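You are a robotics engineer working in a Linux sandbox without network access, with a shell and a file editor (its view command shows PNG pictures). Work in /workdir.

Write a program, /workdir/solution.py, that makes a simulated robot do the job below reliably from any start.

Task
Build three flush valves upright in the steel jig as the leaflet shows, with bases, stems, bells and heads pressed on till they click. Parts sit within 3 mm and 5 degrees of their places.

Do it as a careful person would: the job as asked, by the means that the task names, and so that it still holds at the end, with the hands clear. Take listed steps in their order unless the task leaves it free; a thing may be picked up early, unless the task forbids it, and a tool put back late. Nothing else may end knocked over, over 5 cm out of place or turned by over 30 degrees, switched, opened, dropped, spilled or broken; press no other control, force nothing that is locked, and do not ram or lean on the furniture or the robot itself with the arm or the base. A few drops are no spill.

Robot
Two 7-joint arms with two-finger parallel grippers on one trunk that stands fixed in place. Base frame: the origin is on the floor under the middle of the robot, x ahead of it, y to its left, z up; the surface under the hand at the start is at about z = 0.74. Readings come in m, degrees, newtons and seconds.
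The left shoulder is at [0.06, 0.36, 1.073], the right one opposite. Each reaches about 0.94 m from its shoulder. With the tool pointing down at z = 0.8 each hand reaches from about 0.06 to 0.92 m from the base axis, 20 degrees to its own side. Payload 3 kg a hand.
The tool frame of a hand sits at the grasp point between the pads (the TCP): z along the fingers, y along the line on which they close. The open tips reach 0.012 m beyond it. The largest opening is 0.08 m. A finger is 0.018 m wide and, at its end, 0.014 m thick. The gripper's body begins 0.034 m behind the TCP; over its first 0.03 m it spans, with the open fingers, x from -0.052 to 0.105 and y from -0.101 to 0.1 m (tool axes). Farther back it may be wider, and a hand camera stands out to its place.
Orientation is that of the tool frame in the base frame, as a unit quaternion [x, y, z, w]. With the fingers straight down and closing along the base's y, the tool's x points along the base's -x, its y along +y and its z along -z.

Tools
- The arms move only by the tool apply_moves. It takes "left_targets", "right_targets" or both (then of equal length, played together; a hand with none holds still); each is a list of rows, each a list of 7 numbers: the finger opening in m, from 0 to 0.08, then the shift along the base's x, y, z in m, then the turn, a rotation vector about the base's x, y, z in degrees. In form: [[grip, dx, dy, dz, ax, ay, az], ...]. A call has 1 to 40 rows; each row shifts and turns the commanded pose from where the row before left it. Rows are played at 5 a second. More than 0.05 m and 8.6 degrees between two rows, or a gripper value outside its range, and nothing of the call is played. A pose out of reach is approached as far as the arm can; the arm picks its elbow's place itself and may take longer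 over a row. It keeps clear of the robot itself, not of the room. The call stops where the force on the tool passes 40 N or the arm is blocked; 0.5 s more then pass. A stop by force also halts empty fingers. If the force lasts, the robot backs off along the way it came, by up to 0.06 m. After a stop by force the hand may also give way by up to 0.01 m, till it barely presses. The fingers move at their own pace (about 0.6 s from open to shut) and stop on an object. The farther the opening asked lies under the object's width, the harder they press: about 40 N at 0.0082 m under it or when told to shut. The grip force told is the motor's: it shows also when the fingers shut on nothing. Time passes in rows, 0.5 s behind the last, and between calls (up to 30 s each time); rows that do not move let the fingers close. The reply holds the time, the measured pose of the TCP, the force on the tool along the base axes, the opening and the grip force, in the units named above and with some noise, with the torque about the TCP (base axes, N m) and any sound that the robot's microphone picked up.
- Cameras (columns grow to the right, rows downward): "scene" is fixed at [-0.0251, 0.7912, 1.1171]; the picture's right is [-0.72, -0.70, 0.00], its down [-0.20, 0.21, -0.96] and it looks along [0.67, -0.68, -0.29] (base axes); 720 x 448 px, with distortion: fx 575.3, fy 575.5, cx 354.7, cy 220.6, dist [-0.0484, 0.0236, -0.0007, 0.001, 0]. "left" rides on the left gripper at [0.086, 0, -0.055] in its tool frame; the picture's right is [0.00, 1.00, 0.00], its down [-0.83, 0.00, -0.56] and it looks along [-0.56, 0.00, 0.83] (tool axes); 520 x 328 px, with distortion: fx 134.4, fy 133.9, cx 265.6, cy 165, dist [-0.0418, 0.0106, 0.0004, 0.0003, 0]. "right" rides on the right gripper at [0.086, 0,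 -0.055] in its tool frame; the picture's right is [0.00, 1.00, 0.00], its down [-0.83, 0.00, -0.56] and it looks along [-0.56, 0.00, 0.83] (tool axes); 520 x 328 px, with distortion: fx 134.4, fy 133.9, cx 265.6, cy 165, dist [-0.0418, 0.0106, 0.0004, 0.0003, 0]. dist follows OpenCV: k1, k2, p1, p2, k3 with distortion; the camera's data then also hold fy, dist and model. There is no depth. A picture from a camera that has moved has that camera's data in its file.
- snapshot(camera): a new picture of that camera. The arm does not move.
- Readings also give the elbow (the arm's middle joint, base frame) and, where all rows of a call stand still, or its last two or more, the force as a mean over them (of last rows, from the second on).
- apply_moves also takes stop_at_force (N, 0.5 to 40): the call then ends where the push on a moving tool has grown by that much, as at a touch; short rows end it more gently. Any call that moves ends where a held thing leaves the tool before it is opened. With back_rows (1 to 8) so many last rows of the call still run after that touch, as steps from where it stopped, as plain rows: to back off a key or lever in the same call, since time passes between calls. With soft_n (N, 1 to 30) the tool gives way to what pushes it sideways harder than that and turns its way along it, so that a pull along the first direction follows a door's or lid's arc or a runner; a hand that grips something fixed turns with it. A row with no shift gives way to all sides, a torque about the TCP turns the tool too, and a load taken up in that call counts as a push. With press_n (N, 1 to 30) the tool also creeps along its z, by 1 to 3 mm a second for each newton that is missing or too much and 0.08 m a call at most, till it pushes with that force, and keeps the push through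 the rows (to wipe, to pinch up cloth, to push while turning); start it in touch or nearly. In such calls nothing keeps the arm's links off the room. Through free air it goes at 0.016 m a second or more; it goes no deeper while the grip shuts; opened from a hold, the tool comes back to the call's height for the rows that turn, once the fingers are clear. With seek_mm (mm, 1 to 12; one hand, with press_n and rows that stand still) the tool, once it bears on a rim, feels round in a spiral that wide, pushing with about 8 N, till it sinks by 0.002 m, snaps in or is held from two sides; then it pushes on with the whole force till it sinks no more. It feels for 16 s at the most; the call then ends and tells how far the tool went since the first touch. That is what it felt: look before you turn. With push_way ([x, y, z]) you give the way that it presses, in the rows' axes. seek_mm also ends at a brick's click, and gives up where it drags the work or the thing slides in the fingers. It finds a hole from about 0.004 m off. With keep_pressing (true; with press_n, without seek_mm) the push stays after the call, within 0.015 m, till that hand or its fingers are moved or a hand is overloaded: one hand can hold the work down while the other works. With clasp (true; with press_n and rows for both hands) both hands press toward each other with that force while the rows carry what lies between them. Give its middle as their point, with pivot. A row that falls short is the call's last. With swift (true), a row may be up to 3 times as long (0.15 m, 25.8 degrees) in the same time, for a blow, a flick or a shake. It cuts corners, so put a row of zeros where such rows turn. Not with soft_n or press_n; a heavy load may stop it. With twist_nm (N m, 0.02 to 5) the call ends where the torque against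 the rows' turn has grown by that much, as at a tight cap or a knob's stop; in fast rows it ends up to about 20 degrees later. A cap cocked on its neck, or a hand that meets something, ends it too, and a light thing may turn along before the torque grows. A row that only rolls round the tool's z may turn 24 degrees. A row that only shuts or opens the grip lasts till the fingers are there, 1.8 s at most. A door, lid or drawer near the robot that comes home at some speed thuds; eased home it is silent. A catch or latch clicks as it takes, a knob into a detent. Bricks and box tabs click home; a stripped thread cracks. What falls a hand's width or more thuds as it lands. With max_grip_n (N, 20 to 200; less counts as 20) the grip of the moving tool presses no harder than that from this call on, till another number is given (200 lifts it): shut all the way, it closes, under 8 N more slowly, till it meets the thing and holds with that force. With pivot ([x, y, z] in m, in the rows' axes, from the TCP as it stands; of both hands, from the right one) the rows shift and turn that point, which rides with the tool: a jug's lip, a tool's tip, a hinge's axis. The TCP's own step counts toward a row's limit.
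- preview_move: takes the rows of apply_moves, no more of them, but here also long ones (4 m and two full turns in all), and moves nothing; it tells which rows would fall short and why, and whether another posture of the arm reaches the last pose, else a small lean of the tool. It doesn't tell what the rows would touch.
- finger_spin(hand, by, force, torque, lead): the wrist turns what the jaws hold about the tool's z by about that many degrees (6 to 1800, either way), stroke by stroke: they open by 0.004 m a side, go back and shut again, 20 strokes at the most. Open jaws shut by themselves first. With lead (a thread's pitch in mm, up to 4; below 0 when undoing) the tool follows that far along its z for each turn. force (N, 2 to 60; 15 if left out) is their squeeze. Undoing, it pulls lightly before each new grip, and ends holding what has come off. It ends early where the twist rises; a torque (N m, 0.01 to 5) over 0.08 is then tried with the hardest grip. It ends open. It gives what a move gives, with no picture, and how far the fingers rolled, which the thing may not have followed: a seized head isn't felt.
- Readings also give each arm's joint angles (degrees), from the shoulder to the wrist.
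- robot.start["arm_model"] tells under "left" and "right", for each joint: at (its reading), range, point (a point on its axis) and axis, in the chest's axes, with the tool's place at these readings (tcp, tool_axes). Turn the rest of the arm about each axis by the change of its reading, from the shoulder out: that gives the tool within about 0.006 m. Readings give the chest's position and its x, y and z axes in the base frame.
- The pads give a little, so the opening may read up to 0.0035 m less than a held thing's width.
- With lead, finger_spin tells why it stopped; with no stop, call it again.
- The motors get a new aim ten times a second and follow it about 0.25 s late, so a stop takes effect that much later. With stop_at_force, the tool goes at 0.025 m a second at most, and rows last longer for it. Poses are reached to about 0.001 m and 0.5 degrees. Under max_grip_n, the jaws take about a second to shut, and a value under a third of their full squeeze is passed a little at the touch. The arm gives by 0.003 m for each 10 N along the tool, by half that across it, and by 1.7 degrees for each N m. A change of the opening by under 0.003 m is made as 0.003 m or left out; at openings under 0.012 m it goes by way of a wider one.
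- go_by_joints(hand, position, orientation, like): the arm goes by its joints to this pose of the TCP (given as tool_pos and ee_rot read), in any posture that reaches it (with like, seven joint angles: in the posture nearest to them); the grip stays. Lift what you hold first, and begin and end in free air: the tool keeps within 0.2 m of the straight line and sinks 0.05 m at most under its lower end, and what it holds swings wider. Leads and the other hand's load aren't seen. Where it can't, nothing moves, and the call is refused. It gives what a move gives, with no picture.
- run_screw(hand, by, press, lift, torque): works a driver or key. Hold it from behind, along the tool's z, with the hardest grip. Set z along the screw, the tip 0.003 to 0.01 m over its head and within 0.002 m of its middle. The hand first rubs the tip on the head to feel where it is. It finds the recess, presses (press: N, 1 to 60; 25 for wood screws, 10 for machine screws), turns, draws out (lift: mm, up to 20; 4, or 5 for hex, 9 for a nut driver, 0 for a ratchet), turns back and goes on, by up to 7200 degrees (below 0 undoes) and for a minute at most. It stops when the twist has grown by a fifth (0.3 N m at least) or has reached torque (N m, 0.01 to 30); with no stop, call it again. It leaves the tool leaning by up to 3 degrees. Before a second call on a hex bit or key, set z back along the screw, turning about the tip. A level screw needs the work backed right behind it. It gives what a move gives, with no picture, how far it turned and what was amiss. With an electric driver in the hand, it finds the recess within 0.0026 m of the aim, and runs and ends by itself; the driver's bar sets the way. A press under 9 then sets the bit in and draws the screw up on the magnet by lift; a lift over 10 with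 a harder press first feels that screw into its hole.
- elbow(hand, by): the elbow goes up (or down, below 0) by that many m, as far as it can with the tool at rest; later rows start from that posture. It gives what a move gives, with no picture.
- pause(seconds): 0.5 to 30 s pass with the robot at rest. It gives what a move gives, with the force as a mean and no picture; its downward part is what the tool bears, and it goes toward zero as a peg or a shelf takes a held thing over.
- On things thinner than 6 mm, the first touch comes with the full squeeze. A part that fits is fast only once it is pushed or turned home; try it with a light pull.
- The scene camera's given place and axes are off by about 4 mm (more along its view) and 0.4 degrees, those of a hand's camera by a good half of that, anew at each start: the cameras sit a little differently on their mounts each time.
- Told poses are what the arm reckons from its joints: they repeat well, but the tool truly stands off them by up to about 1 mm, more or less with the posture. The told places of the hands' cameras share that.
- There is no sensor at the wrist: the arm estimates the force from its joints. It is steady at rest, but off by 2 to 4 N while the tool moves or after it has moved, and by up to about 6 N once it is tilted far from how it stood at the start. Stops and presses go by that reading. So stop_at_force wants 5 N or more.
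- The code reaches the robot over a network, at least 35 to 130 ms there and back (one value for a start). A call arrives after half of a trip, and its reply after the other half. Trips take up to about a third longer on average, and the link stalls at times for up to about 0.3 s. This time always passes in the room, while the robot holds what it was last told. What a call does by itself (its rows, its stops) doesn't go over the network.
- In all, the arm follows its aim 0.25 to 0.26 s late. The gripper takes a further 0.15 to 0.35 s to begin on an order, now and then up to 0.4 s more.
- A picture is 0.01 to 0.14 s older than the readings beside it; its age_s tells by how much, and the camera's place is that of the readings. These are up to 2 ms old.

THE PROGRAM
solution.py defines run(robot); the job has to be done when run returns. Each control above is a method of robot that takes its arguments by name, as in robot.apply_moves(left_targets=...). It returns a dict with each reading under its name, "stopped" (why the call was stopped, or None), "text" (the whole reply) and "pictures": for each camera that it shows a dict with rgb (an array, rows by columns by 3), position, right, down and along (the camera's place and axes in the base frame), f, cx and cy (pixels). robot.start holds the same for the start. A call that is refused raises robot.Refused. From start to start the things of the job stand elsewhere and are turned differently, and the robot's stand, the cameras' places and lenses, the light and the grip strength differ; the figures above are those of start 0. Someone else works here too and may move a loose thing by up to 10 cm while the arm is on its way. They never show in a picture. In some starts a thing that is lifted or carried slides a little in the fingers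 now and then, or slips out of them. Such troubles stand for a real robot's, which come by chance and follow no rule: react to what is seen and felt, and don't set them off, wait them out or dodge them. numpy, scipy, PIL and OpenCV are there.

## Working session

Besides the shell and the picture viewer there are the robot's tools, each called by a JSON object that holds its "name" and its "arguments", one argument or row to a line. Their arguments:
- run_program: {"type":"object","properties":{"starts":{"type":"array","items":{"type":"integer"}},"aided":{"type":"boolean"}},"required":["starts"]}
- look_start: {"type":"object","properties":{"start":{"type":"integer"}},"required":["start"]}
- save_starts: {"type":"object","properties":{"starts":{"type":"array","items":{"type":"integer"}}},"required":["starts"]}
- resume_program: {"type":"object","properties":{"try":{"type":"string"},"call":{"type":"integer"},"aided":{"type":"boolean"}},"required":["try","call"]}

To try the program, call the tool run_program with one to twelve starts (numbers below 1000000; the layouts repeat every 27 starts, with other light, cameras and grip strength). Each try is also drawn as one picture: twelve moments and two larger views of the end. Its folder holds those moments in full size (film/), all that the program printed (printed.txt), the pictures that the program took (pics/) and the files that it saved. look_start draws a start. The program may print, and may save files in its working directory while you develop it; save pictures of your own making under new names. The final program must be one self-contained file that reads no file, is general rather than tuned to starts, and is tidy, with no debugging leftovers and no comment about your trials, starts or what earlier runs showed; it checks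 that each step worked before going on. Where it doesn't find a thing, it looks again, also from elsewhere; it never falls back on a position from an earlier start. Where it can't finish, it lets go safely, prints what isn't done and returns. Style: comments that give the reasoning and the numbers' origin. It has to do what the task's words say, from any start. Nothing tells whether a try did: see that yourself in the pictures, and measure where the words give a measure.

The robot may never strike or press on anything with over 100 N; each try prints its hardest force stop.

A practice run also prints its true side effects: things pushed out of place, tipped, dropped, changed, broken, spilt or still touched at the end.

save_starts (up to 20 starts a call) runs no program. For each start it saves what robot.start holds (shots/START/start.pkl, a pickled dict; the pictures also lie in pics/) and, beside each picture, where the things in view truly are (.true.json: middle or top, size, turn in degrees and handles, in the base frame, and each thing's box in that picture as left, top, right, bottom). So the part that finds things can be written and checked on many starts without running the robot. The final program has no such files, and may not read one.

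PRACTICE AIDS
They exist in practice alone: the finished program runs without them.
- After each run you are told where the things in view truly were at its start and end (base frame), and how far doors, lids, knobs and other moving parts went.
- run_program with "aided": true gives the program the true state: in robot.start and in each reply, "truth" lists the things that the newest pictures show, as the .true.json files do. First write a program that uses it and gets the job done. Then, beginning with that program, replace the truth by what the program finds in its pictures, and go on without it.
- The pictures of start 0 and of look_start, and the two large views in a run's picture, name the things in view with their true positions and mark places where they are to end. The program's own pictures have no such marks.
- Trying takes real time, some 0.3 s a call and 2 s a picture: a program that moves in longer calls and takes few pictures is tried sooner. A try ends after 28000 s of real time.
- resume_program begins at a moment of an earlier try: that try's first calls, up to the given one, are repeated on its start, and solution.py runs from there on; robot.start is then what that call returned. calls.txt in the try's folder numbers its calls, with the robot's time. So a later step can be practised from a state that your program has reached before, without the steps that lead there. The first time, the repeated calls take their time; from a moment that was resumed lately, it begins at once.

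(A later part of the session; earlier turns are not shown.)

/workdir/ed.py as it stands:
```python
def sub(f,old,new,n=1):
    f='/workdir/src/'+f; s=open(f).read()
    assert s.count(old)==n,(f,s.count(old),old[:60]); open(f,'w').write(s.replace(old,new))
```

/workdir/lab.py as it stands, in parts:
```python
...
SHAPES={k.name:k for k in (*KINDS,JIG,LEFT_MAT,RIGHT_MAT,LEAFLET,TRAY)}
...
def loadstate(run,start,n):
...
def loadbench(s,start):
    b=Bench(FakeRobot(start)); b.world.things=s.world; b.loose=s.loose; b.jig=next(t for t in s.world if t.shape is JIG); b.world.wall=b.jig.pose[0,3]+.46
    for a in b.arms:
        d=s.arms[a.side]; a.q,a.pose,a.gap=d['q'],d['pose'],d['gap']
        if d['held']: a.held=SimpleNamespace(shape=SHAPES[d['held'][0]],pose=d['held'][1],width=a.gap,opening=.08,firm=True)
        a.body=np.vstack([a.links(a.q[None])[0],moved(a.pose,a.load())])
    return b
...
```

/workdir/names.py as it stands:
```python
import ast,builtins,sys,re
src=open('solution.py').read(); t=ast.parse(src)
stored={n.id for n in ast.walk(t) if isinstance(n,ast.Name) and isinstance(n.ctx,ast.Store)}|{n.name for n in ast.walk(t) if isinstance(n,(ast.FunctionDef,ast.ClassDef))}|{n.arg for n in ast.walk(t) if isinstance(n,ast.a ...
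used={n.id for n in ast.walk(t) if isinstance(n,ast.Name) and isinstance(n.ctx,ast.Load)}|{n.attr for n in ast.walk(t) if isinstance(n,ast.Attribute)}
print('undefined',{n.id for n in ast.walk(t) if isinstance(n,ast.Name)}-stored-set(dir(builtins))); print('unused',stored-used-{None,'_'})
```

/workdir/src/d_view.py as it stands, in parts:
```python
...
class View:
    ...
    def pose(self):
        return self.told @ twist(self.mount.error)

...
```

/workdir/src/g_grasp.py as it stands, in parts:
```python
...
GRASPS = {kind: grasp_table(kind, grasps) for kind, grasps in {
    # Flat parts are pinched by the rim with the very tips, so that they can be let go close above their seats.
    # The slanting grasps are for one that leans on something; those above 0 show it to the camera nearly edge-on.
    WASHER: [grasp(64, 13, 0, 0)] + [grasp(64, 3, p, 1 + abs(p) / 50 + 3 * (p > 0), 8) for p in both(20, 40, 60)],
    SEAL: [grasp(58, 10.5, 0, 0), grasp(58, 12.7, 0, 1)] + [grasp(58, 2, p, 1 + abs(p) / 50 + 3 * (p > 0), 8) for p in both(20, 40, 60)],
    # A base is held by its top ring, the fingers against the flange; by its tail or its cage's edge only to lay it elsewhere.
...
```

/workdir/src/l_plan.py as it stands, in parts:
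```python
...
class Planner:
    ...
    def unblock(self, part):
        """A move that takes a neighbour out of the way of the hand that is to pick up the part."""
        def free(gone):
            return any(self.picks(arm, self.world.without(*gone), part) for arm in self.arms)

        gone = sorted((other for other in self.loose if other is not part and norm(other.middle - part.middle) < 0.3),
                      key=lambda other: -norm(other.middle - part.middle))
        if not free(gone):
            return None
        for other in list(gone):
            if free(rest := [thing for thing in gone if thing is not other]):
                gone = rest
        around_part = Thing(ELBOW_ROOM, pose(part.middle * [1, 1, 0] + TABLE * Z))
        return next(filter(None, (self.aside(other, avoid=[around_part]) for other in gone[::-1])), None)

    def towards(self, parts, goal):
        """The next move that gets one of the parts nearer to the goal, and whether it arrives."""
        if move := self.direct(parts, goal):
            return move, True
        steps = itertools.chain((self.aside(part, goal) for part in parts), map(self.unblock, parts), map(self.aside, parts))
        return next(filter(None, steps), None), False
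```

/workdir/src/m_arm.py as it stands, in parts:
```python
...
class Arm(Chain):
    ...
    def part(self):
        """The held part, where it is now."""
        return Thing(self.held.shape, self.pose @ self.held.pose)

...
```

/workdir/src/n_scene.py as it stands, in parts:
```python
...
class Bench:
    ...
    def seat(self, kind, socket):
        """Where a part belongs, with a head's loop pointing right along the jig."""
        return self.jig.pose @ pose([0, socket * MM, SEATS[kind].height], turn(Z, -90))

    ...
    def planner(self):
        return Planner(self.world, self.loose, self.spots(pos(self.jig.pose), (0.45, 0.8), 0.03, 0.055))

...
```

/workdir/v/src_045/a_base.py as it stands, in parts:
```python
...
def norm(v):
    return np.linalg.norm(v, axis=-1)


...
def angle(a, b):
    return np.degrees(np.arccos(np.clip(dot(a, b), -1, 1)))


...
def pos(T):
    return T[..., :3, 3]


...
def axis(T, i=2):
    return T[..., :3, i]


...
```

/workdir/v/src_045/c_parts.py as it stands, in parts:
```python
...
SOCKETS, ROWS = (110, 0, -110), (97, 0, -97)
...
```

```bash
cd /workdir; export OMP_NUM_THREADS=1 OPENBLAS_NUM_THREADS=1; ls runs/048_start239/*.pkl | grep -E "plan|trouble" | xargs -n1 basename | tr '\n' ' '; echo; awk '$1>=770 && $1<=1370' runs/048_start239/log.txt | cut -c1-170; cat t47.py; cat t12.py; sed -n 176,330p src/n_scene.py
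```

```text
plan0078.pkl plan0118.pkl plan0158.pkl plan0196.pkl plan0232.pkl plan0267.pkl plan0304.pkl plan0344.pkl plan0386.pkl plan0422.pkl plan0468.pkl plan0498.pkl plan0541.pkl plan0568.pkl plan0608.pkl plan0826.pkl plan0861.pkl plan0895.pkl plan0934.pkl trouble0546.pkl 
774 plan ----- bell right h93 p0 cost 0.3 ASIDE to [ 620.  -629.5] [ 719.3 -262.7  805.9] call 541 real 1183 s
790 seen #70 bell sup 0.11 0.11/89 [-0.2  0.1  0.   0.  -0.  -0. ] err[53.1  9.3  0.9]/0 0.17@3 0.10@7 0.10@7
790 trouble TROUBLE the bell is not where it was call 546 [ 719.8 -262.7  913.4]
818 furniture right mat sup 0.80/885 [-0.1  0.   0.1]
818 review #71 [ 719.8 -262.7] need 0.53 be0.81 be0.81 be0.81 be0.36
818 found bell sup 0.81/469 [ 666.1 -272.1  805.4] tilt 0 err[ 0.1 -0.1  0.4]/0
818 plan none
851 review #72 [ 979.8 -279.1] need 0.53 st0.61 st0.37 st0.30
890 review #73 [ 990.  -339.5] need 0.53 st0.64 st0.32 st0.32
890 found stem sup 0.64/723 [ 980.3 -279.1  846.2] tilt 27 err[ 0.3 -0.1 -1.8]/27
890 plan none
931 review #74 [ 980.3 -279.1] need 0.53 st0.61 st0.41
971 review #75 [ 990.  -339.5] need 0.53 st0.62 st0.32
1014 review #76 [990.  -39.5] need 0.53 st0.61 st0.31
1055 furniture right mat sup 0.81/832 [-0.1 -0.   0. ]
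1055 check bell sup 0.82/623 moved 3.3 
1055 review #77 [ 690.  -339.5] need 0.53 st0.29
1097 review #78 [ 990.  -639.5] need 0.53 st0.33
1149 review #79 [690.  -39.5] need 0.53 st0.33 st0.34 st0.38 st0.23
1191 review #80 [ 690.  -639.5] need 0.53 
1252 review #81 [990.  260.5] need 0.50 st0.38 st0.38
1292 furniture left mat sup 0.81/1226 [-0.3  0.1  0.2]
1292 review #82 [690.  260.5] need 0.50 st0.39 st0.39 st0.36
1336 review #83 [990.  560.5] need 0.50 
1368 review #84 [690.  560.5] need 0.50 
1368 found stem sup 0.62/731 [ 980.3 -279.3  845.5] tilt 26 err[ 0.3 -0.3 -2.5]/27
1368 plan ----- bell right h74 p-90 cost 0.9  [ 705.  -525.   778.4] call 826 real 1817 s
from lab import *
r,st,f,name=int(sys.argv[1]),int(sys.argv[2]),sys.argv[3],sys.argv[4]; kind=SHAPES[name]
s=loadstate(r,st,f); b=loadbench(s,st); P=b.planner(); J=pos(b.jig.pose)
def desc(h):
    T=GRASPS[kind].pose[h.number]; return '%.1f(h%d,%d%s)'%(h.to_take,T[2,3]*1e3,-np.sign(T[2,0]+1e-9)*angle(-Z,axis(T)),'E'*int(abs(T[2,1])>.5))
for part in [t for t in b.loose if t.shape is kind]:
  print((part.middle-J)*1e3,axis(part.pose))
  for arm in b.arms:
    H=holds(arm,P.world.without(part),kind,part.pose); picks=P.picks(arm,P.world,part)
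    print(' ',arm.side,len(H),len(picks),*[desc(g[0]) for g in by_grasp(picks).values()])
  t=time.time(); m=P.aside(part); print('  aside',m and (desc(m.pick),angle(axis(m.place.part.pose),Z)),'%d s'%(time.time()-t))
from lab import *
st=pickle.load(open('shots/0/start.pkl','rb'))
class A(Chain):
    def bounds(s): return np.array([0,5.,0]),.1
arms={}
for h in ('left','right'):
    t=time.time(); arms[h]=A(st['arm_model'][h],np.array(st['chest position'])); arms[h].side=h; arms[h].trail=[]; arms[h].rng=np.random.default_rng(0); arms[h].home=np.radians([0,-20,0,120,0,50,0])
SEAT={WASHER:58,BASE:15.5,SEAL:70,STEM:69,BELL:91,HEAD:279.5}; LIFT={WASHER:7,SEAL:35}
def desc(p):
    T=GRASPS[p.part.shape].pose[p.pick.number]; return '%s%.1f(h%d,%d%s)'%(p.pick.arm.side[0],p.cost,T[2,3]*1e3,-np.sign(T[2,0]+1e-9)*angle(-Z,axis(T)),'E'*int(abs(T[2,1])>.5))
def mkworld(s):
    J,K=loadworld(s); w=World(); w.things+=K+[Thing(CLOTH,K[4].pose)]; w.wall=J[0]+.46; w.arms=list(arms.values())
    spots=grid(J,(.45,.8),.03); x,y,_=(spots-J).T; return J,K,w,spots[(x>-.185)&(x<.405)&(abs(y)<.745)]
if __name__=='__main__':
  kinds=[k for k in KINDS if k.name in sys.argv] or KINDS
  for s in [int(a) for a in sys.argv[1:] if a.isdigit()]:
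    J,K,w,spots=mkworld(s); print('==',s,end=' ')
    loose=[k for k in K if isinstance(k.shape,Kind)]
    for kind in KINDS:
        t0=time.time()
        if kind in kinds: print('|',kind.name,end=' ')
        for y in (SOCKETS[::-1] if kind in (WASHER,BASE,SEAL) else SOCKETS):
            seat=K[0].pose@pose(np.array([0,y,SEAT[kind]])*MM,turn(Z,-90)); goal=shifted(seat,LIFT.get(kind,0)*MM*Z); parts=[k for k in loose if k.shape is kind]; part=parts[0]
            for _ in range(6*(kind in kinds)):
                m,arr=Planner(w,loose,spots).towards(parts,goal)
                if not m: print('NONE',end=' '); break
                if arr: print(desc(m),end=' '); part=m.part; break
                print('[%s %s ->%s]'%(m.part.shape.name,desc(m),str(np.round((m.place.part.middle-J)[:2],2))+'y%d'%np.degrees(np.arctan2(*axis(m.place.part.pose)[1::-1]))),end=' '); m.part.pose=m.place.part.pose
            loose.remove(part); part.pose=seat
        if kind in kinds: print('%ds'%(time.time()-t0),end=' ',flush=True)
    print()
    def perches(self, kind, socket):
        """Rough poses of a part that was let go over a socket."""
        tilts = np.array([np.eye(3)] + [turn(way, 12) for way in (X, -X, Y, -Y)])
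        spins = turn(Z, np.arange(0, 1 if kind.round else 360, 15))
        heights = np.outer(np.arange(0, SEATS[kind].drop + SEATS[kind].fit + 0.004, 0.004), Z)
        return self.seat(kind, socket) @ pose(heights[:, None, None], tilts[:, None] @ spins).reshape(-1, 4, 4)

    def sightings(self, kind, count, point, half, views):
        """Parts that the pictures show within `half` of a point: on the bench, on other things or over a seat. The likeliest first."""
        spots, known = self.spots(point, half, margin=0.02), self.world.things
        found = find_parts(kind, count, spots, views, known)
        for beneath in known, [thing for thing in known if not isinstance(thing.shape, Kind)]:         # it may have got under a part's flange
            found += best_fits(kind, unclaimed(kind, fallen_poses(kind, spots, views, beneath), [t for t in known if t not in beneath]), count, views, known)
        for socket in self.open_sockets(kind):
            if norm((pos(self.seat(kind, socket)) - point)[:2]) < half:
                found += find_perched(kind, self.perches(kind, socket), views, known)
        return sorted(found, key=self.trust, reverse=True)

    def inspect(self, kind, socket):
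        """Look closely at a ring that was let go over its seat, and count it as in, or as loose."""
        seat, under = self.seat(kind, socket), self.under(kind, socket)
        views = self.look_around(pos(seat), -0.03, 0.88)
        for part in self.sightings(kind, 1, pos(seat), 0.06, views)[:1]:
            seen = Thing(under.shape, under.pose)
            fit([level(part), seen], views, self.world.without(under).things + [part, seen], (3, 2, 2), [at_rest(part), doubt_of([1] * 3, [0.1] * 3)])
            off = part.middle - carry(seen.pose @ inv(under.pose) @ seat, kind.middle[None])[0]
            note("inspect", part, views, off)
            # A washer has 2.3 mm of play in its recess. A seal stays level on top of the cage only 11 mm or more off its
            # middle; else it is inside, at whatever height it shows. A ring that has missed its seat lies where the
            # fingers can get it, so each vain grip speaks for its being home.
            play = (0.008 if kind is SEAL else 0.0025) + 0.0015 * self.doubts(part)
            down = abs(axis(part.pose)[2]) > 0.96 if kind is SEAL else abs(off[2]) < 0.006
            if part.support > 0.3 and down and norm(off[:2]) < play:
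                self.install(kind, socket)
            elif part.support > 0.4:
                self.add(part)

    def follow_up(self, mat, views):
        """Fit a mat anew, knowing what stands on it. If it has been pushed, look for it farther off."""
        known, yaw = self.world.without(mat).things, np.degrees(rotvec(rot(mat.pose))[2])
        for half, turns in ((0.016, np.arange(-2, 3, 2)), (0.11, np.arange(-20, 21, 5))):
            probe = find_furniture(mat.shape, pos(mat.pose), half, yaw + turns, nearest(views, mat.middle, 5) or views, known)
            note("furniture", mat, probe)
            if probe.seen > 300 and probe.support > 0.42:
                mat.pose = probe.pose
            if probe.seen < 300 or probe.support > 0.42:
                break

    def review(self, point):
        """Look around a point: check what should be there, and seek the parts that are lacking. Returns what it saw of these."""
        stems_in = all((STEM, socket) in self.built for socket in SOCKETS)      # a loose one might stand in the way
        try:
            views = self.look_around(point, 0.08, 0.98 if stems_in else 1.05, 6, (170, 100, 45, 0, -45, -100))
        except Hindrance:
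            return []
        for thing in [thing for thing in self.world.things if norm((thing.middle - point)[:2]) < 0.22]:
            if thing.shape in (LEFT_MAT, RIGHT_MAT):
                self.follow_up(thing, views)
            elif thing in self.loose:
                probe = Thing(thing.shape, thing.pose)
                fit([probe], views, self.world.without(thing).things, (4, 3, 2))
                note("check", thing, probe, views)
                if probe.seen > 50 and (probe.support < 0.33 or apart(thing.shape, probe.pose, thing.pose) > 0.005 or not colour_suits(probe, views)):
                    self.remove(thing)
        found = [part for kind, count in self.lacking().items() for part in self.sightings(kind, count, point, 0.25, views)]
        note("review", found, views, point)
        self.accept(found, 0.72 * views[0].mount.clarity)
        return found

    def accept(self, parts, least):
        for part in sorted(parts, key=self.trust, reverse=True):
            if part.shape in self.lacking() and self.trust(part) > least and not any(overlap(part, other) for other in self.loose):
                note("found", part)
                self.add(part)

    def search(self, point):
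        """Review the bench, outward from a point, till nothing is lacking. If a part shows clearly nowhere, its best likeness must do."""
        found = self.review(point)
        for place in sorted(pos(self.jig.pose) + SEARCH, key=lambda place: norm((place - point)[:2])):
            if self.lacking().keys() - self.lost:
                found += self.review(place)
        for part in found:
            part.support -= 0.2 * norm((part.middle - point)[:2])       # it has hardly gone far
        if self.lacking().keys() - self.lost:
            self.accept(found, 0.27)
        self.lost |= self.lacking().keys()
```

```bash
cd /workdir; export OMP_NUM_THREADS=1 OPENBLAS_NUM_THREADS=1; python t47.py 48 239 plan0541.pkl stem; python t47.py 48 239 plan0608.pkl stem;  python t12.py stem 23; grep -l . runs/*/log.txt | awk -F'start|/' '$3%27==23{print $2"start"$3}'
```

```text
[ 239.8419 -239.5256  106.439 ] [0.2814 0.3541 0.8919]
  left 0 0
  right 0 0
  aside None 0 s
[ 240.3547 -239.5692  106.159 ] [0.2852 0.3551 0.8903]
  left 0 0
  right 0 0
  aside None 0 s
== 23 | stem r1.1(h120,59) [stem r4.3(h56,-89E) ->[-0.06 -0.61]y-59] r1.4(h72,-75) [bell r0.3(h94,0) ->[-0.12 -0.59]y0] [bell r0.3(h94,0) ->[-0.15  0.04]y0] r3.9(h103,75) 18s 
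027_start23
030_start131
048_start239
```

View /workdir/runs/048_start239/d073_review.jpg

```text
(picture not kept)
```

```bash
cd /workdir; export OMP_NUM_THREADS=1 OPENBLAS_NUM_THREADS=1; python - <<'E'
from ed import sub
sub('l_plan.py','norm(other.middle - part.middle) < 0.3),','norm(other.middle - part.middle) < 0.5),')
E
cat > t53.py <<'E'
from lab import *
r,st,f,name=int(sys.argv[1]),int(sys.argv[2]),sys.argv[3],sys.argv[4]; kind=SHAPES[name]
s=loadstate(r,st,f); b=loadbench(s,st); J=pos(b.jig.pose)
def desc(p):
    T=GRASPS[p.part.shape].pose[p.pick.number]; return '%s%.1f(h%d,%d%s)'%(p.pick.arm.side[0],p.cost,T[2,3]*1e3,-np.sign(T[2,0]+1e-9)*angle(-Z,axis(T)),'E'*int(abs(T[2,1])>.5))
goal=b.seat(kind,SOCKETS[int(sys.argv[5])])
for _ in range(6):
    t=time.time(); m,arr=b.planner().towards([p for p in b.loose if p.shape is kind],goal)
    if not m: print('NONE'); break
    print(m.part.shape.name,desc(m),m.part.middle*1e3,'->',m.place.part.middle*1e3,arr,'%d s'%(time.time()-t))
    if arr: break
    m.part.pose=m.place.part.pose
E
python t53.py 48 239 plan0608.pkl stem 2;  python t53.py 48 239 plan0568.pkl stem 2; python t53.py 48 239 plan0541.pkl stem 2
```

```text
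bell r0.2(h94,0) [ 719.1671 -359.8908  805.9454] -> [ 619.9881 -629.5413  799.3   ] False 2 s
bell r0.3(h94,0) [ 666.1328 -272.0521  805.4154] -> [ 559.9881 -149.5413  799.3   ] False 6 s
stem r5.1(h60,-75) [ 980.3428 -279.1105  846.1586] -> [ 740.0068 -149.5413  927.9997] True 0 s
bell r0.2(h94,0) [ 719.1671 -359.8908  805.9454] -> [ 619.9881 -629.5413  799.3   ] False 3 s
bell r0.3(h94,0) [ 666.1328 -272.0521  805.4154] -> [ 559.9881 -149.5413  799.3   ] False 6 s
stem r5.1(h74,-75) [ 979.83   -279.067   846.4387] -> [ 740.0068 -149.5413  927.9997] True 0 s
bell r0.3(h94,0) [ 719.2666 -262.7387  805.9353] -> [ 619.9881 -629.5413  799.3   ] False 9 s
bell r0.3(h94,0) [ 719.1671 -359.8908  805.9454] -> [ 559.9881 -149.5413  799.3   ] False 3 s
stem r5.1(h74,-75) [ 979.83   -279.067   846.4387] -> [ 740.0068 -149.5413  927.9997] True 0 s
```

```bash
cd /workdir; cat build.py; python build.py; python names.py; wc solution.py; sed -n 1,30p solution.py; grep -n "note(\|DEV\|truth\|pickle\|open(" solution.py
```

```text
import glob,sys
text='\n\n'.join(open(f).read() for f in sorted(glob.glob('/workdir/src/*.py')))
if 'dev' in sys.argv: text+='\n\nINJECT=dict(%s)\n'%''.join(sys.argv[2:])+open('/workdir/devtail.py').read()
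else: text=''.join(l for l in text.splitlines(True) if not l.strip().startswith('note('))
compile(text,'solution.py','exec'); open('/workdir/solution.py','w').write(text); print(len(text.splitlines()),'lines')
2150 lines
undefined set()
unused {'face'}
  2150  14696 115976 solution.py
import contextlib
import copy
import functools
import itertools
import re
from collections import namedtuple
from types import SimpleNamespace

import cv2
import numpy as np
from scipy import ndimage
from scipy.linalg import block_diag
from scipy.sparse.csgraph import dijkstra
from scipy.spatial import cKDTree
from scipy.spatial.distance import cdist
from scipy.spatial.transform import Rotation

X, Y, Z = np.eye(3)
MM = 0.001
TABLE = 0.74                                    # bench top, from the task
DOWN = np.diag([-1.0, 1.0, -1.0])               # tool axes with the fingers straight down
OPEN = 0.08                                     # largest finger opening


# ---------------------------------------------------------------- geometry

def norm(v):
    return np.linalg.norm(v, axis=-1)
```

```bash
cd /workdir; cat src/c_parts.py src/d_view.py
```

```text
def tube(inner, outer, foot, top, at=(0, 0)):
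    return Turned([inner, foot, outer, foot, outer, top, inner, top], at)


class Kind(Shape):
    """A kind of part. `core` lists balls (x, y, z, radius in mm) inside its outline, `rests` the ways it can lie
    (tilt and spin in degrees, and mm between its lowest point and the bench), `lays` the ways to let it go over the bench."""

    def __init__(self, name, pieces, step, core, rests, lays=((0, 0), (0, 0, 12))):
        super().__init__(name, pieces, step)
        self.core = np.array(core) * MM
        spine = np.linspace([0, 0, 0], [0, 0, self.high[2]], int(self.high[2] / 0.012) + 2)
        self.skin = np.vstack([np.column_stack([spine, -self.distance(spine, True)]), np.pad(self.dots[::3], ((0, 0), (0, 1)))])
        self.rests, self.lays = [self.lying(*rest) for rest in rests], [self.lying(*lay) for lay in lays]

    def lying(self, tilt, spin, lift=0):
        R = turn(Y, tilt) @ turn(Z, spin)
        height = TABLE + lift * MM - (self.dots @ R.T)[:, 2].min()
        return pose([*-(R @ self.core[0, :3])[:2], height], R)


def ring(radius, height, size):
    return [(*turn(Z, a)[:2, 0] * radius, height, size) for a in range(0, 360, 60)]


# The parts and the furniture, in mm, as measured in close pictures. A part's frame lies in its foot, z up.
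WASHER = Kind("washer", [tube(24, 32.2, 0.3, 5.7)], 6, ring(28, 3, 4), [(0, 0, 3), (0, 0, 16)])
SEAL = Kind("seal", [Turned([6.3, 0.4, 28.2, 0.4, 28.8, 3.5, 6, 3.5])], 6, ring(14, 2, 12), [(0, 0, 3), (0, 0, 18)])
BASE = Kind("base", [Turned([19.5, 0, 23.2, 0, 23.2, 51.2, 39, 51.2, 39, 54, 19.5, 54]),
                     Turned([30.9, 71.5, 39.1, 71.5, 39.1, 75.2, 34.2, 75.2, 34.2, 83.1, 30.9, 83.1])], 7,
            [(0, 0, 34, 23), (0, 0, 12, 13), (0, 0, 56, 22)] + ring(28, 60, 9)[::2], [(0, 0, 4), (180, 0, 3), (90, 0, 3), (73, 0, 3)], [(0, 0), (73, 0), (110, 0)])
STEM = Kind("stem", [Turned([0, 0, 4.8, 0, 4.8, 4.8, 9.9, 4.8, 9.9, 26.3, 29.5, 26.3, 29.5, 28, 26.6, 29.6, 26.6, 87, 11.8, 87,
                             11.8, 238, 9.5, 238, 9.5, 100, 0, 100])], 6,
            [(0, 0, 57, 27), (0, 0, 150, 12), (0, 0, 226, 12), (0, 0, 188, 12), (0, 0, 112, 12), (0, 0, 12, 10)],
            [(tilt, 0, 4) for tilt in range(0, 90, 4)] + [(tilt, 0, lift) for tilt in range(88, 113, 4) for lift in (1, 10)], [(95.7, 0)])
BELL = Kind("bell", [Turned([37.3, 0, 38.7, 0, 38.7, 12.6, 34.4, 14.3, 33.4, 92, 33, 102, 30.2, 109, 23, 115.1, 15, 118.6,
                             12.5, 118.6, 12.5, 114, 24, 109, 30, 98, 32, 10])], 6,
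            [(0, 0, 58, 33), (0, 0, 30, 32), (0, 0, 88, 30)], [(0, 0, 4), (10, 0, 4), (180, 0, 3), (93, 0, 3), (83, 0, 3), (103, 0, 3)], [(0, 0), (93.8, 0)])
HEAD = Kind("head", [Turned([12.3, 1.5, 15.2, 1.5, 15.2, 28.5, 10.3, 28.5, 10.3, 27.3, 12.3, 27.3]), Rod((16, 0, 4.3), (46.1, 0, 4.3), 2.35),
                     Rod((46.1, 0, 4.3), (46.1, 0, 26.2), 2.35), Rod((46.1, 0, 26.2), (16, 0, 26.2), 2.35)], 4,
            [(0, 0, 14, 14), (45, 0, 15, 3), (30, 0, 25, 3), (30, 0, 5, 3)],
            [(4, 0, 4), (18, 0, 3), (-12, 0, 4), (90, 74, 3), (90, -74, 3)], [(0, 0), (90, 74), (90, -74)])
TURNED_OVER = pose([0, 0, 0.03], turn(X, 180))                  # a head looks the same either way up
KINDS = (WASHER, BASE, SEAL, STEM, BELL, HEAD)

SOCKETS, ROWS = (110, 0, -110), (97, 0, -97)
JIG = Shape("jig", [Block((-54.3, -159.4, 0), (54.3, 159.4, 12))]
            + [Turned([25, 12, 36.7, 12, 36.7, 60.2, 34.4, 60.2, 34.4, 57.8, 25, 57.8], (0, y)) for y in SOCKETS], 9)
LEFT_MAT = Shape("left mat", [Block((-164.7, -140, 0), (155.3, 140, 6))] + [piece for y in ROWS for piece in (
    Turned([0, 6, 28, 6, 28, 16, 22.3, 16, 22.3, 19, 0, 19], (-102, y)), tube(7, 24, 6, 18, (0, y)), tube(24, 30.1, 6, 25, (105.5, y)))], 12)
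RIGHT_MAT = Shape("right mat", [Block((-167, -140, 0), (153, 140, 6))] + [piece for y in ROWS for piece in (
    Turned([0, 6, 10.5, 6, 10.5, 14, 0, 14], (-113, y + 9)), tube(11.2, 19.4, 6, 33.3, (109, y)))], 10)
LEAFLET = Shape("leaflet", [Block((0, -210, 0), (2, 210, 302), 29.5, (0, 0, 4)), Block((0, -210, 0), (193, 210, 3))], 15)
TRAY = Shape("tray", [Block((-170, -138, 0), (170, -134, 60)), Block((-170, 134, 0), (170, 138, 60)),
                      Block((-170, -134, 0), (-166, 134, 60)), Block((166, -134, 0), (170, 134, 60))], 15)
CLOTH = Shape("cloth", [Turned([0, 0, 115, 0, 115, 95, 75, 170, 0, 170], (-15, -15))], 50)     # heaped in the tray
BODY = Shape("robot", [Turned([0, 0, 150, 0, 150, 800, 0, 800])]
             + [Turned([0, 0, 80, 0, 80, 400, 0, 400], (60, y)) for y in (-360, 360)], 50)    # trunk and shoulders, from the bench up
# ---------------------------------------------------------------- pictures

class Mount:
    """What is learnt about one camera: how it really sits, which hue the bench has in its pictures, and how much
    support a true part gets in them."""

    def __init__(self, mm, degrees):
        self.doubt = doubt_of((mm, mm, 2 * mm), [degrees] * 3)
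        self.expected = self.error = np.zeros(6)
        self.bench, self.clarity = [], 0.6

    def loosened(self):
        """A copy that may shift by what one arm's reckoning differs from the other's."""
        other = copy.copy(self)
        other.expected, other.doubt = self.error, doubt_of([1.5] * 3, [0.1] * 3)
        return other

    def align(self, views, pads):
        """The dark pads stand still in all pictures of an open hand. How far they show from where they should,
        at `pads` in the camera's frame, tells how the camera sits to the fingers."""
        grey, pixels = np.median([view.rgb.mean(2) for view in views], 0), views[0].lens(pads)
        found = pixels.copy()
        for u, _ in itertools.product(found, range(3)):
            column, row = np.round(u).astype(int) - [19, 22]
            window = grey[row:row + 45, column:column + 39]
            dark, light = np.percentile(window, [10, 60])
            weight = np.clip((light - window) / (light - dark) * 2.5 - 0.75, 0, 1)
            blobs = ndimage.label(weight > 0)[0]
            weight *= blobs == np.argmax(np.bincount(blobs.ravel(), weight.ravel()))
            u[:] = np.add(ndimage.center_of_mass(weight)[::-1], [column, row])
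        J = np.column_stack([(views[0].lens(carry(inv(twist(d)), pads)) - pixels).ravel() for d in np.eye(6) * 1e-4]) / 1e-4
        self.doubt = self.doubt + J.T @ J / 0.25 ** 2           # a blob's middle is good to a quarter of a pixel
        self.expected = self.error = np.linalg.solve(self.doubt, J.T @ (found - pixels).ravel() / 0.25 ** 2)


class View:
    """One picture, with the place it was taken from. `gap` is the finger opening, for a camera on a hand."""

    def __init__(self, picture, mount, gap=None):
        self.mount = mount
        axes = np.array([picture[k] for k in ("right", "down", "along")]).T
        self.told = pose(picture["position"], Rotation.from_matrix(axes).as_matrix())
        self.focal = np.array([picture["f"], picture.get("fy", picture["f"])])
        self.centre = np.array([picture["cx"], picture["cy"]])
        self.dist = picture.get("dist", np.zeros(5))
        self.rgb = np.asarray(picture["rgb"])
        self.open = np.zeros(self.rgb.shape[:2], np.uint8)
        self.open[3:-3, 3:-3] = 1
        if gap is not None:
            self.blank_hand(gap)
        # This mix of the colours ignores shade, is the same for the green bench and the blue mats, and 0.12 higher for grey.
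        self.hue = np.log(cv2.GaussianBlur(self.rgb.astype(np.float32), (0, 0), 0.8) + 4) @ np.float32([0.95, -0.63, -0.32])
        green = (self.rgb[::4, ::4] @ [-1.0, 2.0, -1.0])[self.open[::4, ::4] > 0]
        mount.bench.append(np.median(self.hue[::4, ::4][self.open[::4, ::4] > 0][green >= np.percentile(green, 92)]))

    def blank_hand(self, gap):
        """Leave out the palm, which fills the picture's lower edge, and the fingers."""
        self.open[int(self.centre[1] + 0.72 * self.focal[1]):] = 0
        for block in fingers(gap):
            hull = cv2.convexHull(self.lens(carry(inv(CAMERA), block.corners)).astype(np.int32))
            cv2.fillConvexPoly(self.open, hull, 0)
            cv2.polylines(self.open, [hull], True, 0, 9)

    @property
    def pose(self):
        return self.told @ twist(self.mount.error)

    @property
    def eye(self):
        return pos(self.pose)

    def lens(self, q):
        """Pixels of points given in the camera's frame."""
        depth = np.maximum(q[..., 2], 1e-3)
        x, y = q[..., 0] / depth, q[..., 1] / depth
        k1, k2, p1, p2, k3 = self.dist
        r = np.minimum(x * x + y * y, 6)
        g = 1 + r * (k1 + r * (k2 + r * k3))
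        return np.stack([x * g + 2 * p1 * x * y + p2 * (r + 2 * x * x), y * g + 2 * p2 * x * y + p1 * (r + 2 * y * y)], -1) * self.focal + self.centre

    def project(self, points):
        """Points in the camera's frame, their pixels, the flat index of these, and whether the picture shows them."""
        T = self.pose
        q = (points - pos(T)) @ rot(T)
        pixels = self.lens(q)
        rows, columns = self.open.shape
        index = (np.clip(pixels[..., 1], 0, rows - 1) + 0.5).astype(int) * columns + (np.clip(pixels[..., 0], 0, columns - 1) + 0.5).astype(int)
        return q, pixels, index, (q[..., 2] > 0.02) & (self.open.ravel()[index] > 0)

    def across(self, q, pixels, tangents):
        """The direction in the picture that crosses each edge."""
        t = unit(self.lens(q + 1e-4 * tangents @ rot(self.pose)) - pixels)
        return np.stack([-t[..., 1], t[..., 0]], -1)

    def edges(self):
        """Edge strength at twice the resolution, as a vector of twice the edge's angle, and third the grain there.

        Projected on an expected direction, such vectors give zero on average for clutter and noise. They are taken
        in linear light, in which the lens has blurred the edges; else dark things would seem thinner than they are."""
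        vectors = level = 0
        for light in cv2.split(((self.rgb.astype(np.float32) + 4) / 100) ** 2.2):
            light = cv2.GaussianBlur(cv2.resize(light, None, fx=2, fy=2, interpolation=cv2.INTER_CUBIC), (0, 0), 0.9)
            gx, gy = cv2.Sobel(light, -1, 1, 0), cv2.Sobel(light, -1, 0, 1)
            vectors += np.dstack([gx * gx - gy * gy, 2 * gx * gy])
            level += light / 3
        vectors, level = cv2.GaussianBlur(vectors, (0, 0), 0.7), np.maximum(level, 0.005) ** 0.77
        size = np.sqrt(np.hypot(vectors[..., 0], vectors[..., 1])) + 1e-9
        grain = level * (2 * np.percentile((size / level)[::4, ::4], 30) + 0.1)
        return np.dstack([np.clip(1000 * a, -32000, 32000).astype(np.int16) for a in (vectors / size[..., None], grain)])      # to save memory

    def rough_edges(self):
        """The same, with all clear edges alike and smeared over a few pixels, for searching."""
        edges = self.edges.astype(np.float32)
        level = edges[..., :2] / (3 * edges[..., 2] + norm(edges[..., :2]))[..., None]
        return cv2.GaussianBlur(cv2.resize(level, None, fx=0.5, fy=0.5, interpolation=cv2.INTER_AREA), (0, 0), 1.5).reshape(-1, 2)

    def inland(self):
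        """For each pixel, how far it is from the nearest one that shows bare bench or mat."""
        bare = cv2.medianBlur(((self.hue < np.median(self.mount.bench) + 0.055) & (self.open > 0)).astype(np.uint8), 3)
        _, labels, stats, _ = cv2.connectedComponentsWithStats(bare)
        bare[stats[labels, cv2.CC_STAT_AREA] < 300] = 0             # glimpses through a bore or a loop
        return cv2.distanceTransform(1 - bare, cv2.DIST_L2, 5).ravel()

    def room(self, points):
        """Radius of the largest ball at each point that would cover no bare bench; infinite where the point isn't shown."""
        q, _, index, shown = self.project(points)
        return np.where(shown, self.inland[index] * q[..., 2] / self.focal[0], np.inf)

    def measure(self, points, tangents, reach):
        """For each model edge: how many pixels off the picture has it, how strong it is, and how a shift would move it."""
        q, pixels, _, shown = self.project(points)
        n = self.across(q, pixels, tangents)
        scale = self.focal[0] / np.maximum(q[:, 2], 0.02)
        width = np.clip(reach * scale, 1.5, 9)
        steps = np.linspace(-1, 1, 19)
        taps = (2 * (pixels[:, None] + (width[:, None] * steps)[..., None] * n[:, None]) + 0.5).astype(np.float32)
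        found = cv2.remap(self.edges, taps, None, cv2.INTER_CUBIC)
        response, grain = dot(found[..., :2], doubled(n)[:, None]), np.maximum(found[:, 1:-1, 2], 1)
        before, here, after = response[:, :-2], response[:, 1:-1], response[:, 2:]
        peaks = np.where((here >= before) & (here > after), np.maximum(here, 0) / grain, 0)
        i, k = np.arange(len(q)), np.argmax(peaks / (peaks + 4) * np.exp(-steps[1:-1] ** 2), 1)
        a, b, c = before[i, k], here[i, k], after[i, k]
        offset = width * (steps[k + 1] + (a - c) / np.minimum(a - 2 * b + c, -1e-9) / 18 * (peaks[i, k] > 0))
        slope = scale[:, None] * np.column_stack([n, -dot(n, q[:, :2]) * scale / self.focal[0]])
        return offset, peaks[i, k] * shown, slope, q, width


def doubled(n):
    return np.stack([n[..., 0] ** 2 - n[..., 1] ** 2, 2 * n[..., 0] * n[..., 1]], -1)


CAMERA = pose([0.086, 0, -0.055], frame([-0.56, 0, 0.83], Y))       # in the tool's frame, from the task
PADS = np.array([[4.5, -42.6, -1], [4.5, 43, -1]]) * MM             # the middles of what it sees of the wide open pads


def fingers(gap):
    """Pad, shank and root of both fingers, as boxes in the tool's frame."""
    g = gap / 2 / MM
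    spans = [(9, g, g + 14, -10, 12), (10, g + 4, g + 23, -21, -10), (11, g + 2, g + 27, -37, -21)]
    return [Block((-x, min(s * a, s * b), z0), (x, max(s * a, s * b), z1)) for x, a, b, z0, z1 in spans for s in (-1, 1)]


def hand_shape(gap):
    """The gripper, as far as it can hide things from the other arm's camera."""
    return Shape("hand", fingers(gap) + [Block((-25, -100, -113), (25, 100, -37))], 50)
```

```bash
cd /workdir; cat src/e_fit.py src/f_find.py
```

```text
# ---------------------------------------------------------------- fitting shapes to pictures

def doubt_of(shifts, turns, axes=np.eye(3), lever=np.zeros(3)):
    """How far a fit may stray, in mm and degrees along these axes, as the stiffness of a spring that holds it.

    The spring acts `lever` away from the thing's middle."""
    frames = block_diag(axes, axes)
    frames[3:, :3] = np.cross(lever, axes.T).T
    return frames @ np.diag(np.r_[np.multiply(shifts, MM), np.radians(turns)] ** -2.0) @ frames.T


FREE = doubt_of((20, 20, 20), (17, 17, 17))
STANDING = doubt_of((50, 50, 0.01), (0.001, 0.001, 12))


def visible_edges(thing, views, others=(), thin=1):
    """For each view that shows the thing: the view, and the unhidden edge points and tangents in the thing's frame."""
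    eyes = np.array([view.eye for view in views])
    points, tangents, normals, faces = thing.shape.outline(thing.local(eyes), [view.focal[0] for view in views], thin)
    for view, p, face in zip(views, points, faces):
        face &= view.project(carry(thing.pose, p))[3]
    which = np.nonzero(faces)
    starts, seen = carry(thing.pose, points[which] + 1.2 * MM * normals[which]), np.ones(len(which[0]), bool)
    for other in [thing] + [o for o in others if o is not thing]:
        seen[seen] = ~other.hides(starts[seen], eyes[which[0][seen]])
    faces[which] = seen
    return [(view, p[f], t[f]) for view, p, t, f in zip(views, points, tangents, faces) if f.sum() > 5]


def fit(things, views, others=(), reaches=(8, 4, 2), doubt=FREE, mounts=(), thin=1, strayed=np.zeros(6)):
    """Move the things (and the cameras on these mounts) till their edges lie on those in the pictures.

    Each stage looks for edges within its reach in mm and takes a few robust Gauss-Newton steps.
    `strayed` is how far the things begin from where they are expected."""
    count = 6 * (len(things) + len(mounts))
    slot = {id(x): slice(6 * i, 6 * i + 6) for i, x in enumerate([*things, *mounts])}
    stiffness = block_diag(*np.broadcast_to(doubt, (len(things), 6, 6)), *[m.doubt for m in mounts])
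    state = np.concatenate([strayed] * len(things) + [m.error - m.expected for m in mounts])
    for reach in reaches:
        edges = [visible_edges(thing, views, others, thin) for thing in things]
        for _ in range(3):
            H, b = stiffness.copy(), -stiffness @ state
            for thing, seen in zip(things, edges):
                for view, points, tangents in seen:
                    points = carry(thing.pose, points)
                    offset, strength, slope, q, width = view.measure(points, tangents @ rot(thing.pose).T, reach * MM)
                    J = np.zeros((len(q), count))
                    g = slope @ rot(view.pose).T
                    J[:, slot[id(thing)]] = np.hstack([g, np.cross(points - thing.middle, g)])
                    if id(view.mount) in slot:
                        J[:, slot[id(view.mount)]] = -np.hstack([slope, np.cross(q, slope)])
                    # An edge is good to half a pixel and the model to 0.7 mm; neighbouring points err alike.
                    variance = 4 * (0.25 + (0.7 * MM * norm(slope)) ** 2)
                    weight = strength ** 2 / (strength ** 2 + 4) / (1 + (offset / (0.35 * width)) ** 2) ** 2 / variance
                    H += J.T @ (J * weight[:, None])
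                    b += J.T @ (weight * offset)
            for thing in things:
                if thing.shape.round:           # the pictures say nothing about a spin about its own axis
                    spin = np.r_[0, 0, 0, axis(thing.pose)]
                    H[slot[id(thing)], slot[id(thing)]] += 1e8 * np.outer(spin, spin)
            step = np.linalg.solve(H, b)
            state += step
            for thing in things:
                thing.pose = about(thing.middle, twist(step[slot[id(thing)]])) @ thing.pose
            for mount in mounts:
                mount.error = mount.expected + state[slot[id(mount)]]
    for thing, seen in zip(things, edges):
        thing.support, thing.seen = support(thing, seen)


def support(thing, edges):
    """The share of a thing's visible edges that the pictures bear out, and how many points that rests on."""
    hits = [np.zeros(0)]
    for view, points, tangents in edges:
        offset, strength, slope, _, _ = view.measure(carry(thing.pose, points), tangents @ rot(thing.pose).T, 2 * MM)
        hits.append(strength ** 2 / (strength ** 2 + 1.5) * np.exp(-0.5 * offset ** 2 / (0.4 + (0.6 * MM * norm(slope)) ** 2)))
    hits = np.concatenate(hits)
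    return hits.sum() / (len(hits) + 10), len(hits)


def scan(shape, poses, views, thin=3):
    """A rough score for each of many poses: how well the shape's outline agrees with the pictures' edges."""
    total, count = np.zeros(len(poses)), np.full(len(poses), 30.0)
    batch = 30000 * thin // (len(shape.edges) + len(shape.flanks))
    for view, i in itertools.product(views, range(0, len(poses), batch)):
        T = poses[i:i + batch]
        points, tangents, _, faces = shape.outline(carry(inv(T), view.eye[None])[:, 0], view.focal[0], thin)
        which = np.nonzero(faces)
        q, pixels, index, shown = view.project(carry(T, points)[which])
        n = view.across(q, pixels, (tangents @ np.swapaxes(rot(T), 1, 2))[which])
        total[i:i + batch] += np.bincount(which[0], dot(view.rough_edges[index], doubled(n)) * shown, len(T))
        count[i:i + batch] += np.bincount(which[0], shown, len(T))
    return total / count
# ---------------------------------------------------------------- finding things

def grid(centre, half, step):
    """Points of a level grid about a centre."""
    x, y = np.meshgrid(*[np.arange(-h, h + step / 2, step) for h in np.broadcast_to(half, 2)])
    return np.column_stack([x.ravel(), y.ravel(), 0 * x.ravel()]) + [centre[0], centre[1], 0]


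def nearest(views, point, count):
    """The views that show a point in the most detail."""
    shown = [view for view in views if view.project(point[None])[3][0]]
    return sorted(shown, key=lambda view: norm(view.eye - point) / view.focal[0])[:count]


def find_furniture(shape, centre, half, yaws, views, known=()):
    """The best place for something that stands flat on the bench, within `half` of the centre."""
    poses = pose(grid(centre, half, 0.008)[:, None] + TABLE * Z, turn(Z, yaws)).reshape(-1, 4, 4)
    best = poses[np.argsort(-scan(shape, poses, views))[:40]]
    tries = []
    while len(best) and len(tries) < 6:
        tries.append(Thing(shape, best[0]))
        fit(tries[-1:], views, known, (8, 6, 4, 2), STANDING)
        best = best[norm(pos(best) - pos(best[0])) > 0.009]
    return max(tries, key=lambda thing: thing.support)


def room(points, views):
    """Radius of the largest ball at each point that covers no bare bench; one picture may err."""
    return np.sort([view.room(points) for view in views], 0)[1]


def misfit(points, radius, views, known):
    """How badly a ball at each point suits the outlines in the pictures; infinite where it can't be at all."""
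    free = room(points, views)
    bad = np.where((free >= radius - 9 * MM) & (free < np.inf), np.minimum(np.abs(free - radius), 0.008), np.inf)
    for thing in known:
        alive = np.flatnonzero(bad < np.inf)
        bad[alive[thing.distance(points[alive], 0.035, False) < radius - 11 * MM]] = np.inf
    return bad


def possible_poses(kind, spots, views, known):
    """Resting poses at these spots whose core lies inside the outlines in the pictures, the snuggest first."""
    found, costs = [], []
    for rest in kind.rests:
        core = carry(rest, kind.core[:, :3])
        at = spots[misfit(spots + core[0], kind.core[0, 3], views, known) < np.inf]
        reach = 0 if kind.round and abs(rest[2, 2]) > 0.999 else norm(core[:, :2]).max()
        if reach:
            # A part's thickest place has the most room around; the rim of some large blind area has not.
            around = np.max([room(at + core[0] + 0.012 * way, views) for way in (X, -X, Y, -Y)], 0)
            at = at[np.argsort(around - room(at + core[0], views))[:200]]
        turns = turn(Z, np.linspace(0, 360, int(2 * np.pi * reach / 0.009) + 1, endpoint=False))
        i, k = np.divmod(np.arange(len(at) * len(turns)), len(turns))
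        cost = misfit(at + core[0], kind.core[0, 3], views, ())[i]
        for ball, radius in zip(core[1:], kind.core[1:, 3]):
            cost += misfit(at[i] + (turns @ ball)[k], radius, views, known)
            i, k, cost = (a[cost < np.inf] for a in (i, k, cost))
        best = np.argsort(cost)[:4000]
        found.append(pose(at[i[best]], turns[k[best]]) @ rest)
        costs.append(cost[best])
    return np.concatenate(found)[np.argsort(np.concatenate(costs))[:15000]]


def relief(things, points):
    """The height of the topmost surface above each point of the floor, found by marching down."""
    height = np.full(len(points), TABLE)
    for thing in things:
        live = np.flatnonzero(norm((points - thing.middle)[:, :2]) < thing.shape.radius)
        z = np.full(len(live), thing.middle[2] + thing.shape.radius)
        while len(live):
            d = thing.distance(points[live] + z[:, None] * Z, 0.01, False)
            height[live] = np.maximum(height[live], (z - d) * (d < 1.5 * MM))
            onward = (d >= 1.5 * MM) & (z - d > height[live])
            live, z = live[onward], (z - d)[onward]
    return height


def fallen_poses(kind, spots, views, known):
    """Poses of a part that lies on or against the known things with its middle over one of the spots, and inside the
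    outlines in the pictures. It is let down in every attitude; it stays in those where any tipping would raise it."""
    cell, corner = 2.5 * MM, spots.min(0) - (kind.radius + 0.01) * (X + Y)
    size = ((np.ptp(spots[:, :2], axis=0) + 2 * kind.radius + 0.02) / cell).astype(int)
    ground = relief([thing for thing in known if thing.shape not in (LEAFLET, CLOTH, BODY)],       # nothing stays on those
                    corner + cell * np.indices((*size, 1)).reshape(3, -1).T).astype(np.float32)

    def index(offsets):
        return np.round(offsets[..., :2] / cell).astype(int) @ [size[1], 1]

    step, dots = np.degrees(0.011 / kind.radius), kind.dots[::len(kind.dots) // 45] - kind.middle
    tilts = np.arange(0, (90 if kind in (WASHER, SEAL, HEAD) else 180) + step / 2, step)        # those three look alike either way up
    attitudes = turn(Y, tilts)[:, None] @ turn(Z, np.arange(0, 1 if kind.round else 360, 30))
    raised = ndimage.maximum_filter(ground.reshape(size), int(1.4 * kind.radius / cell)).ravel()[index(spots - corner)] > TABLE + 0.009
    inside = np.max([room(spots + (ground[index(spots - corner)] + up)[:, None] * Z, views) for up in np.arange(0, 0.1, 0.01)], 0) > 0
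    spots, found = spots[raised & inside], []
    for yaw in np.arange(0, 360, step):
        R = turn(Z, yaw) @ attitudes
        under = dots @ np.swapaxes(R, -1, -2)
        height = (ground[np.add.outer(index(spots - corner), index(under))] - under[..., 2].astype(np.float32)).max(-1)
        stays = height == ndimage.minimum_filter(height, (1, 3, 3), mode=("nearest", "nearest", "wrap"))
        stays[:, -1] |= kind in (WASHER, SEAL)                  # a ring may also stand on its edge
        stays[:, 0] &= yaw == 0 or not kind.round
        i, t, s = np.nonzero(stays)
        poses = pose(spots[i] + height[stays][:, None] * Z - R[t, s] @ kind.middle, R[t, s])
        for *ball, radius in kind.core:
            poses = poses[misfit(carry(poses, np.array([ball]))[:, 0], radius, views, ()) < np.inf]
        found.append(poses[colour_suits(Thing(kind, poses), views, 0.2)])
    return np.concatenate(found)


def overlap(a, b):
    """Whether a part claims the place of another thing."""
    dots = carry(a.pose, a.shape.dots[::3])
    if not isinstance(b.shape, Kind) or (a.shape, b.shape) == (SEAL, BASE):
        return np.mean(b.distance(dots, solid=False) < -2.5 * MM) > 0.2
    if a.shape is b.shape and np.mean(b.distance(carry(a.pose, a.shape.core[:, :3])) < -4 * MM) > 0.5:
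        return True
    return np.mean(b.distance(dots) < -4 * MM) > 0.15 or norm(a.middle - b.middle) < 0.7 * min(a.shape.high[1], b.shape.high[1])


def colour_suits(thing, views, share=0.4):
    """Seals are orange and washers dark; their round outlines alone are too much like other rings."""
    points, suited, count = carry(thing.pose, thing.shape.core[:, :3]), 0, 0
    for view in views:
        _, _, index, shown = view.project(points)
        orange = view.hue.ravel()[index] > np.median(view.mount.bench) + 0.5
        dark = view.rgb.reshape(-1, 3)[index, 1] < 0.6 * np.percentile(view.rgb[::8, ::8, 1], 70)
        suited, count = suited + np.sum(shown & (orange if thing.shape is SEAL else dark & ~orange), -1), count + shown.sum(-1)
    return (suited > share * count) | (thing.shape not in (SEAL, WASHER))


def apart(kind, poses, T):
    """How far each pose is from T, measured at the part's ends."""
    half = max(kind.high[1], kind.high[2] / 2)
    marks = np.array([[0, 0, -half], [0, 0, half], [0 if kind.round else kind.high[0], 0, 0]]) + kind.middle[2] * Z
    return norm(carry(poses, marks) - carry(T, marks)).max(-1)


def distinct(kind, poses, count, gap):
    """The first poses of a list that are not near an earlier one."""
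    kept = []
    while len(poses) and len(kept) < count:
        kept.append(poses[0])
        poses = poses[apart(kind, poses, poses[0]) > gap]
    return np.array(kept)


def polish(kind, poses, views, spreads=(4, 3, 2, 1.5)):
    """Jolt each pose about and keep what scores best. The poses come back best first."""
    rng, scale = np.random.default_rng(0), np.array([1, 1, 0.5, *np.array([0.5, 0.5, 1]) / kind.radius]) * MM
    for spread in spreads:
        jolts = rng.normal(size=(20, 6)) * scale * spread
        jolts[0] = 0
        middles = carry(poses, kind.middle[None])
        turns = Rotation.from_rotvec(jolts[:, 3:]).as_matrix() @ rot(poses)[:, None]
        tries = pose(middles + jolts[:, :3] - turns @ kind.middle, turns)
        scores = scan(kind, tries.reshape(-1, 4, 4), views).reshape(len(poses), -1)
        poses = tries[np.arange(len(poses)), scores.argmax(1)]
    return poses[np.argsort(-scores.max(1))]


def unclaimed(kind, poses, things):
    """Those of the poses that don't put a part where one of these things is."""
    for thing in things:
        poses = poses[np.mean(thing.distance(carry(poses, kind.core[:, :3])) < 6 * MM, 1) < 0.3]
    return poses


def best_fits(kind, poses, count, views, known):
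    """Up to `count` well-supported parts, found one after the other from rough poses."""
    poses, found = poses[np.argsort(-scan(kind, poses, views, 5))[:15000]], []
    for _ in range(count + 3):
        if not len(poses) or sum(thing.support > 0.6 for thing in found) >= count:
            break
        rough = distinct(kind, poses, 30, 0.006 + 0.06 * kind.radius)
        tries = [Thing(kind, T) for T in distinct(kind, unclaimed(kind, polish(kind, rough, views), found), 7, 0.003 + 0.1 * kind.radius)]
        for thing in tries:
            fit([thing], nearest(views, thing.middle, 8), known + found, (5, 4, 3, 2))
        sound = [t for t in tries if t.support > 0.3 and colour_suits(t, views) and not any(overlap(t, other) for other in known + found)]
        if sound:
            found.append(level(max(sound, key=lambda thing: thing.support)))
        poses = unclaimed(kind, poses, found[-1:] if sound else tries + [Thing(kind, T) for T in rough[:5]])
    found.sort(key=lambda thing: -thing.support)
    return found[:count]


def find_parts(kind, count, spots, views, known):
    return best_fits(kind, possible_poses(kind, spots, views, known), count, views, known)


def find_perched(kind, poses, views, known):
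    """The part, if it is near one of these poses in a seat."""
    tries = [Thing(kind, T) for T in distinct(kind, poses[np.argsort(-scan(kind, poses, views))], 4, 0.005)]
    for thing in tries:
        fit([thing], views, known, (5, 4, 3, 2))
    return sorted((thing for thing in tries if colour_suits(thing, views)), key=lambda thing: -thing.support)[:1]


def refind(part, views, known, doubt):
    """The best fit near where a part is thought to be.

    Mostly it has not moved, so the first try is held close. But one bar of a loop or one rim is easily taken for the
    next, so more tries start from the best of many poses that the doubt allows; they must be clearly better to win."""
    kind = part.shape
    jolts = np.random.default_rng(0).multivariate_normal(np.zeros(6), 2 * np.linalg.inv(doubt), 3000)
    jolts[:, 3:] -= kind.round * np.outer(jolts[:, 3:] @ axis(part.pose), axis(part.pose))
    poses = about(part.middle, twist(jolts)) @ part.pose
    tries = [Thing(kind, T) for T in [part.pose, part.pose, *distinct(kind, poses[np.argsort(-scan(kind, poses, views))], 4, 0.003)]]
    for thing in tries:
        strayed = np.r_[thing.middle - part.middle, rotvec(rot(thing.pose) @ rot(part.pose).T)]
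        fit([thing], views, known, (5, 4, 3, 2, 2), doubt * (16 if thing is tries[0] else 1), strayed=strayed)
    best = max(tries, key=lambda thing: thing.support - 0.05 * (thing is not tries[0]) - min(0.04, 4 * apart(kind, thing.pose, part.pose)))
    note("tries", best, tries)
    return best


def level(part):
    """A round part that rests nearly upright stands on its flat foot, which is surer than any fit of its tilt."""
    if part.shape.round and angle(axis(part.pose), Z) < (5 if part.shape in (WASHER, SEAL) else 3):
        part.pose = pose(part.middle - part.shape.middle)
    return part


def at_rest(part):
    """The doubt about a part on the bench: it may have shifted and turned, but hardly risen or tipped."""
    tip = 0.2 if angle(axis(part.pose), Z) < 0.5 and part.shape.round else 2
    return doubt_of((5, 5, 1.5), np.degrees(np.array([tip, tip, 7]) * MM / part.shape.radius))


def in_hand(part, tool):
    """The doubt about a held part: it may slide and turn in the plane of the pads, and a head about its sleeve too."""
    spin = 1 if part.shape.round else 5
    return doubt_of((4, 1, 4), (1.5, 5, spin), rot(tool), pos(tool) - part.middle)
```

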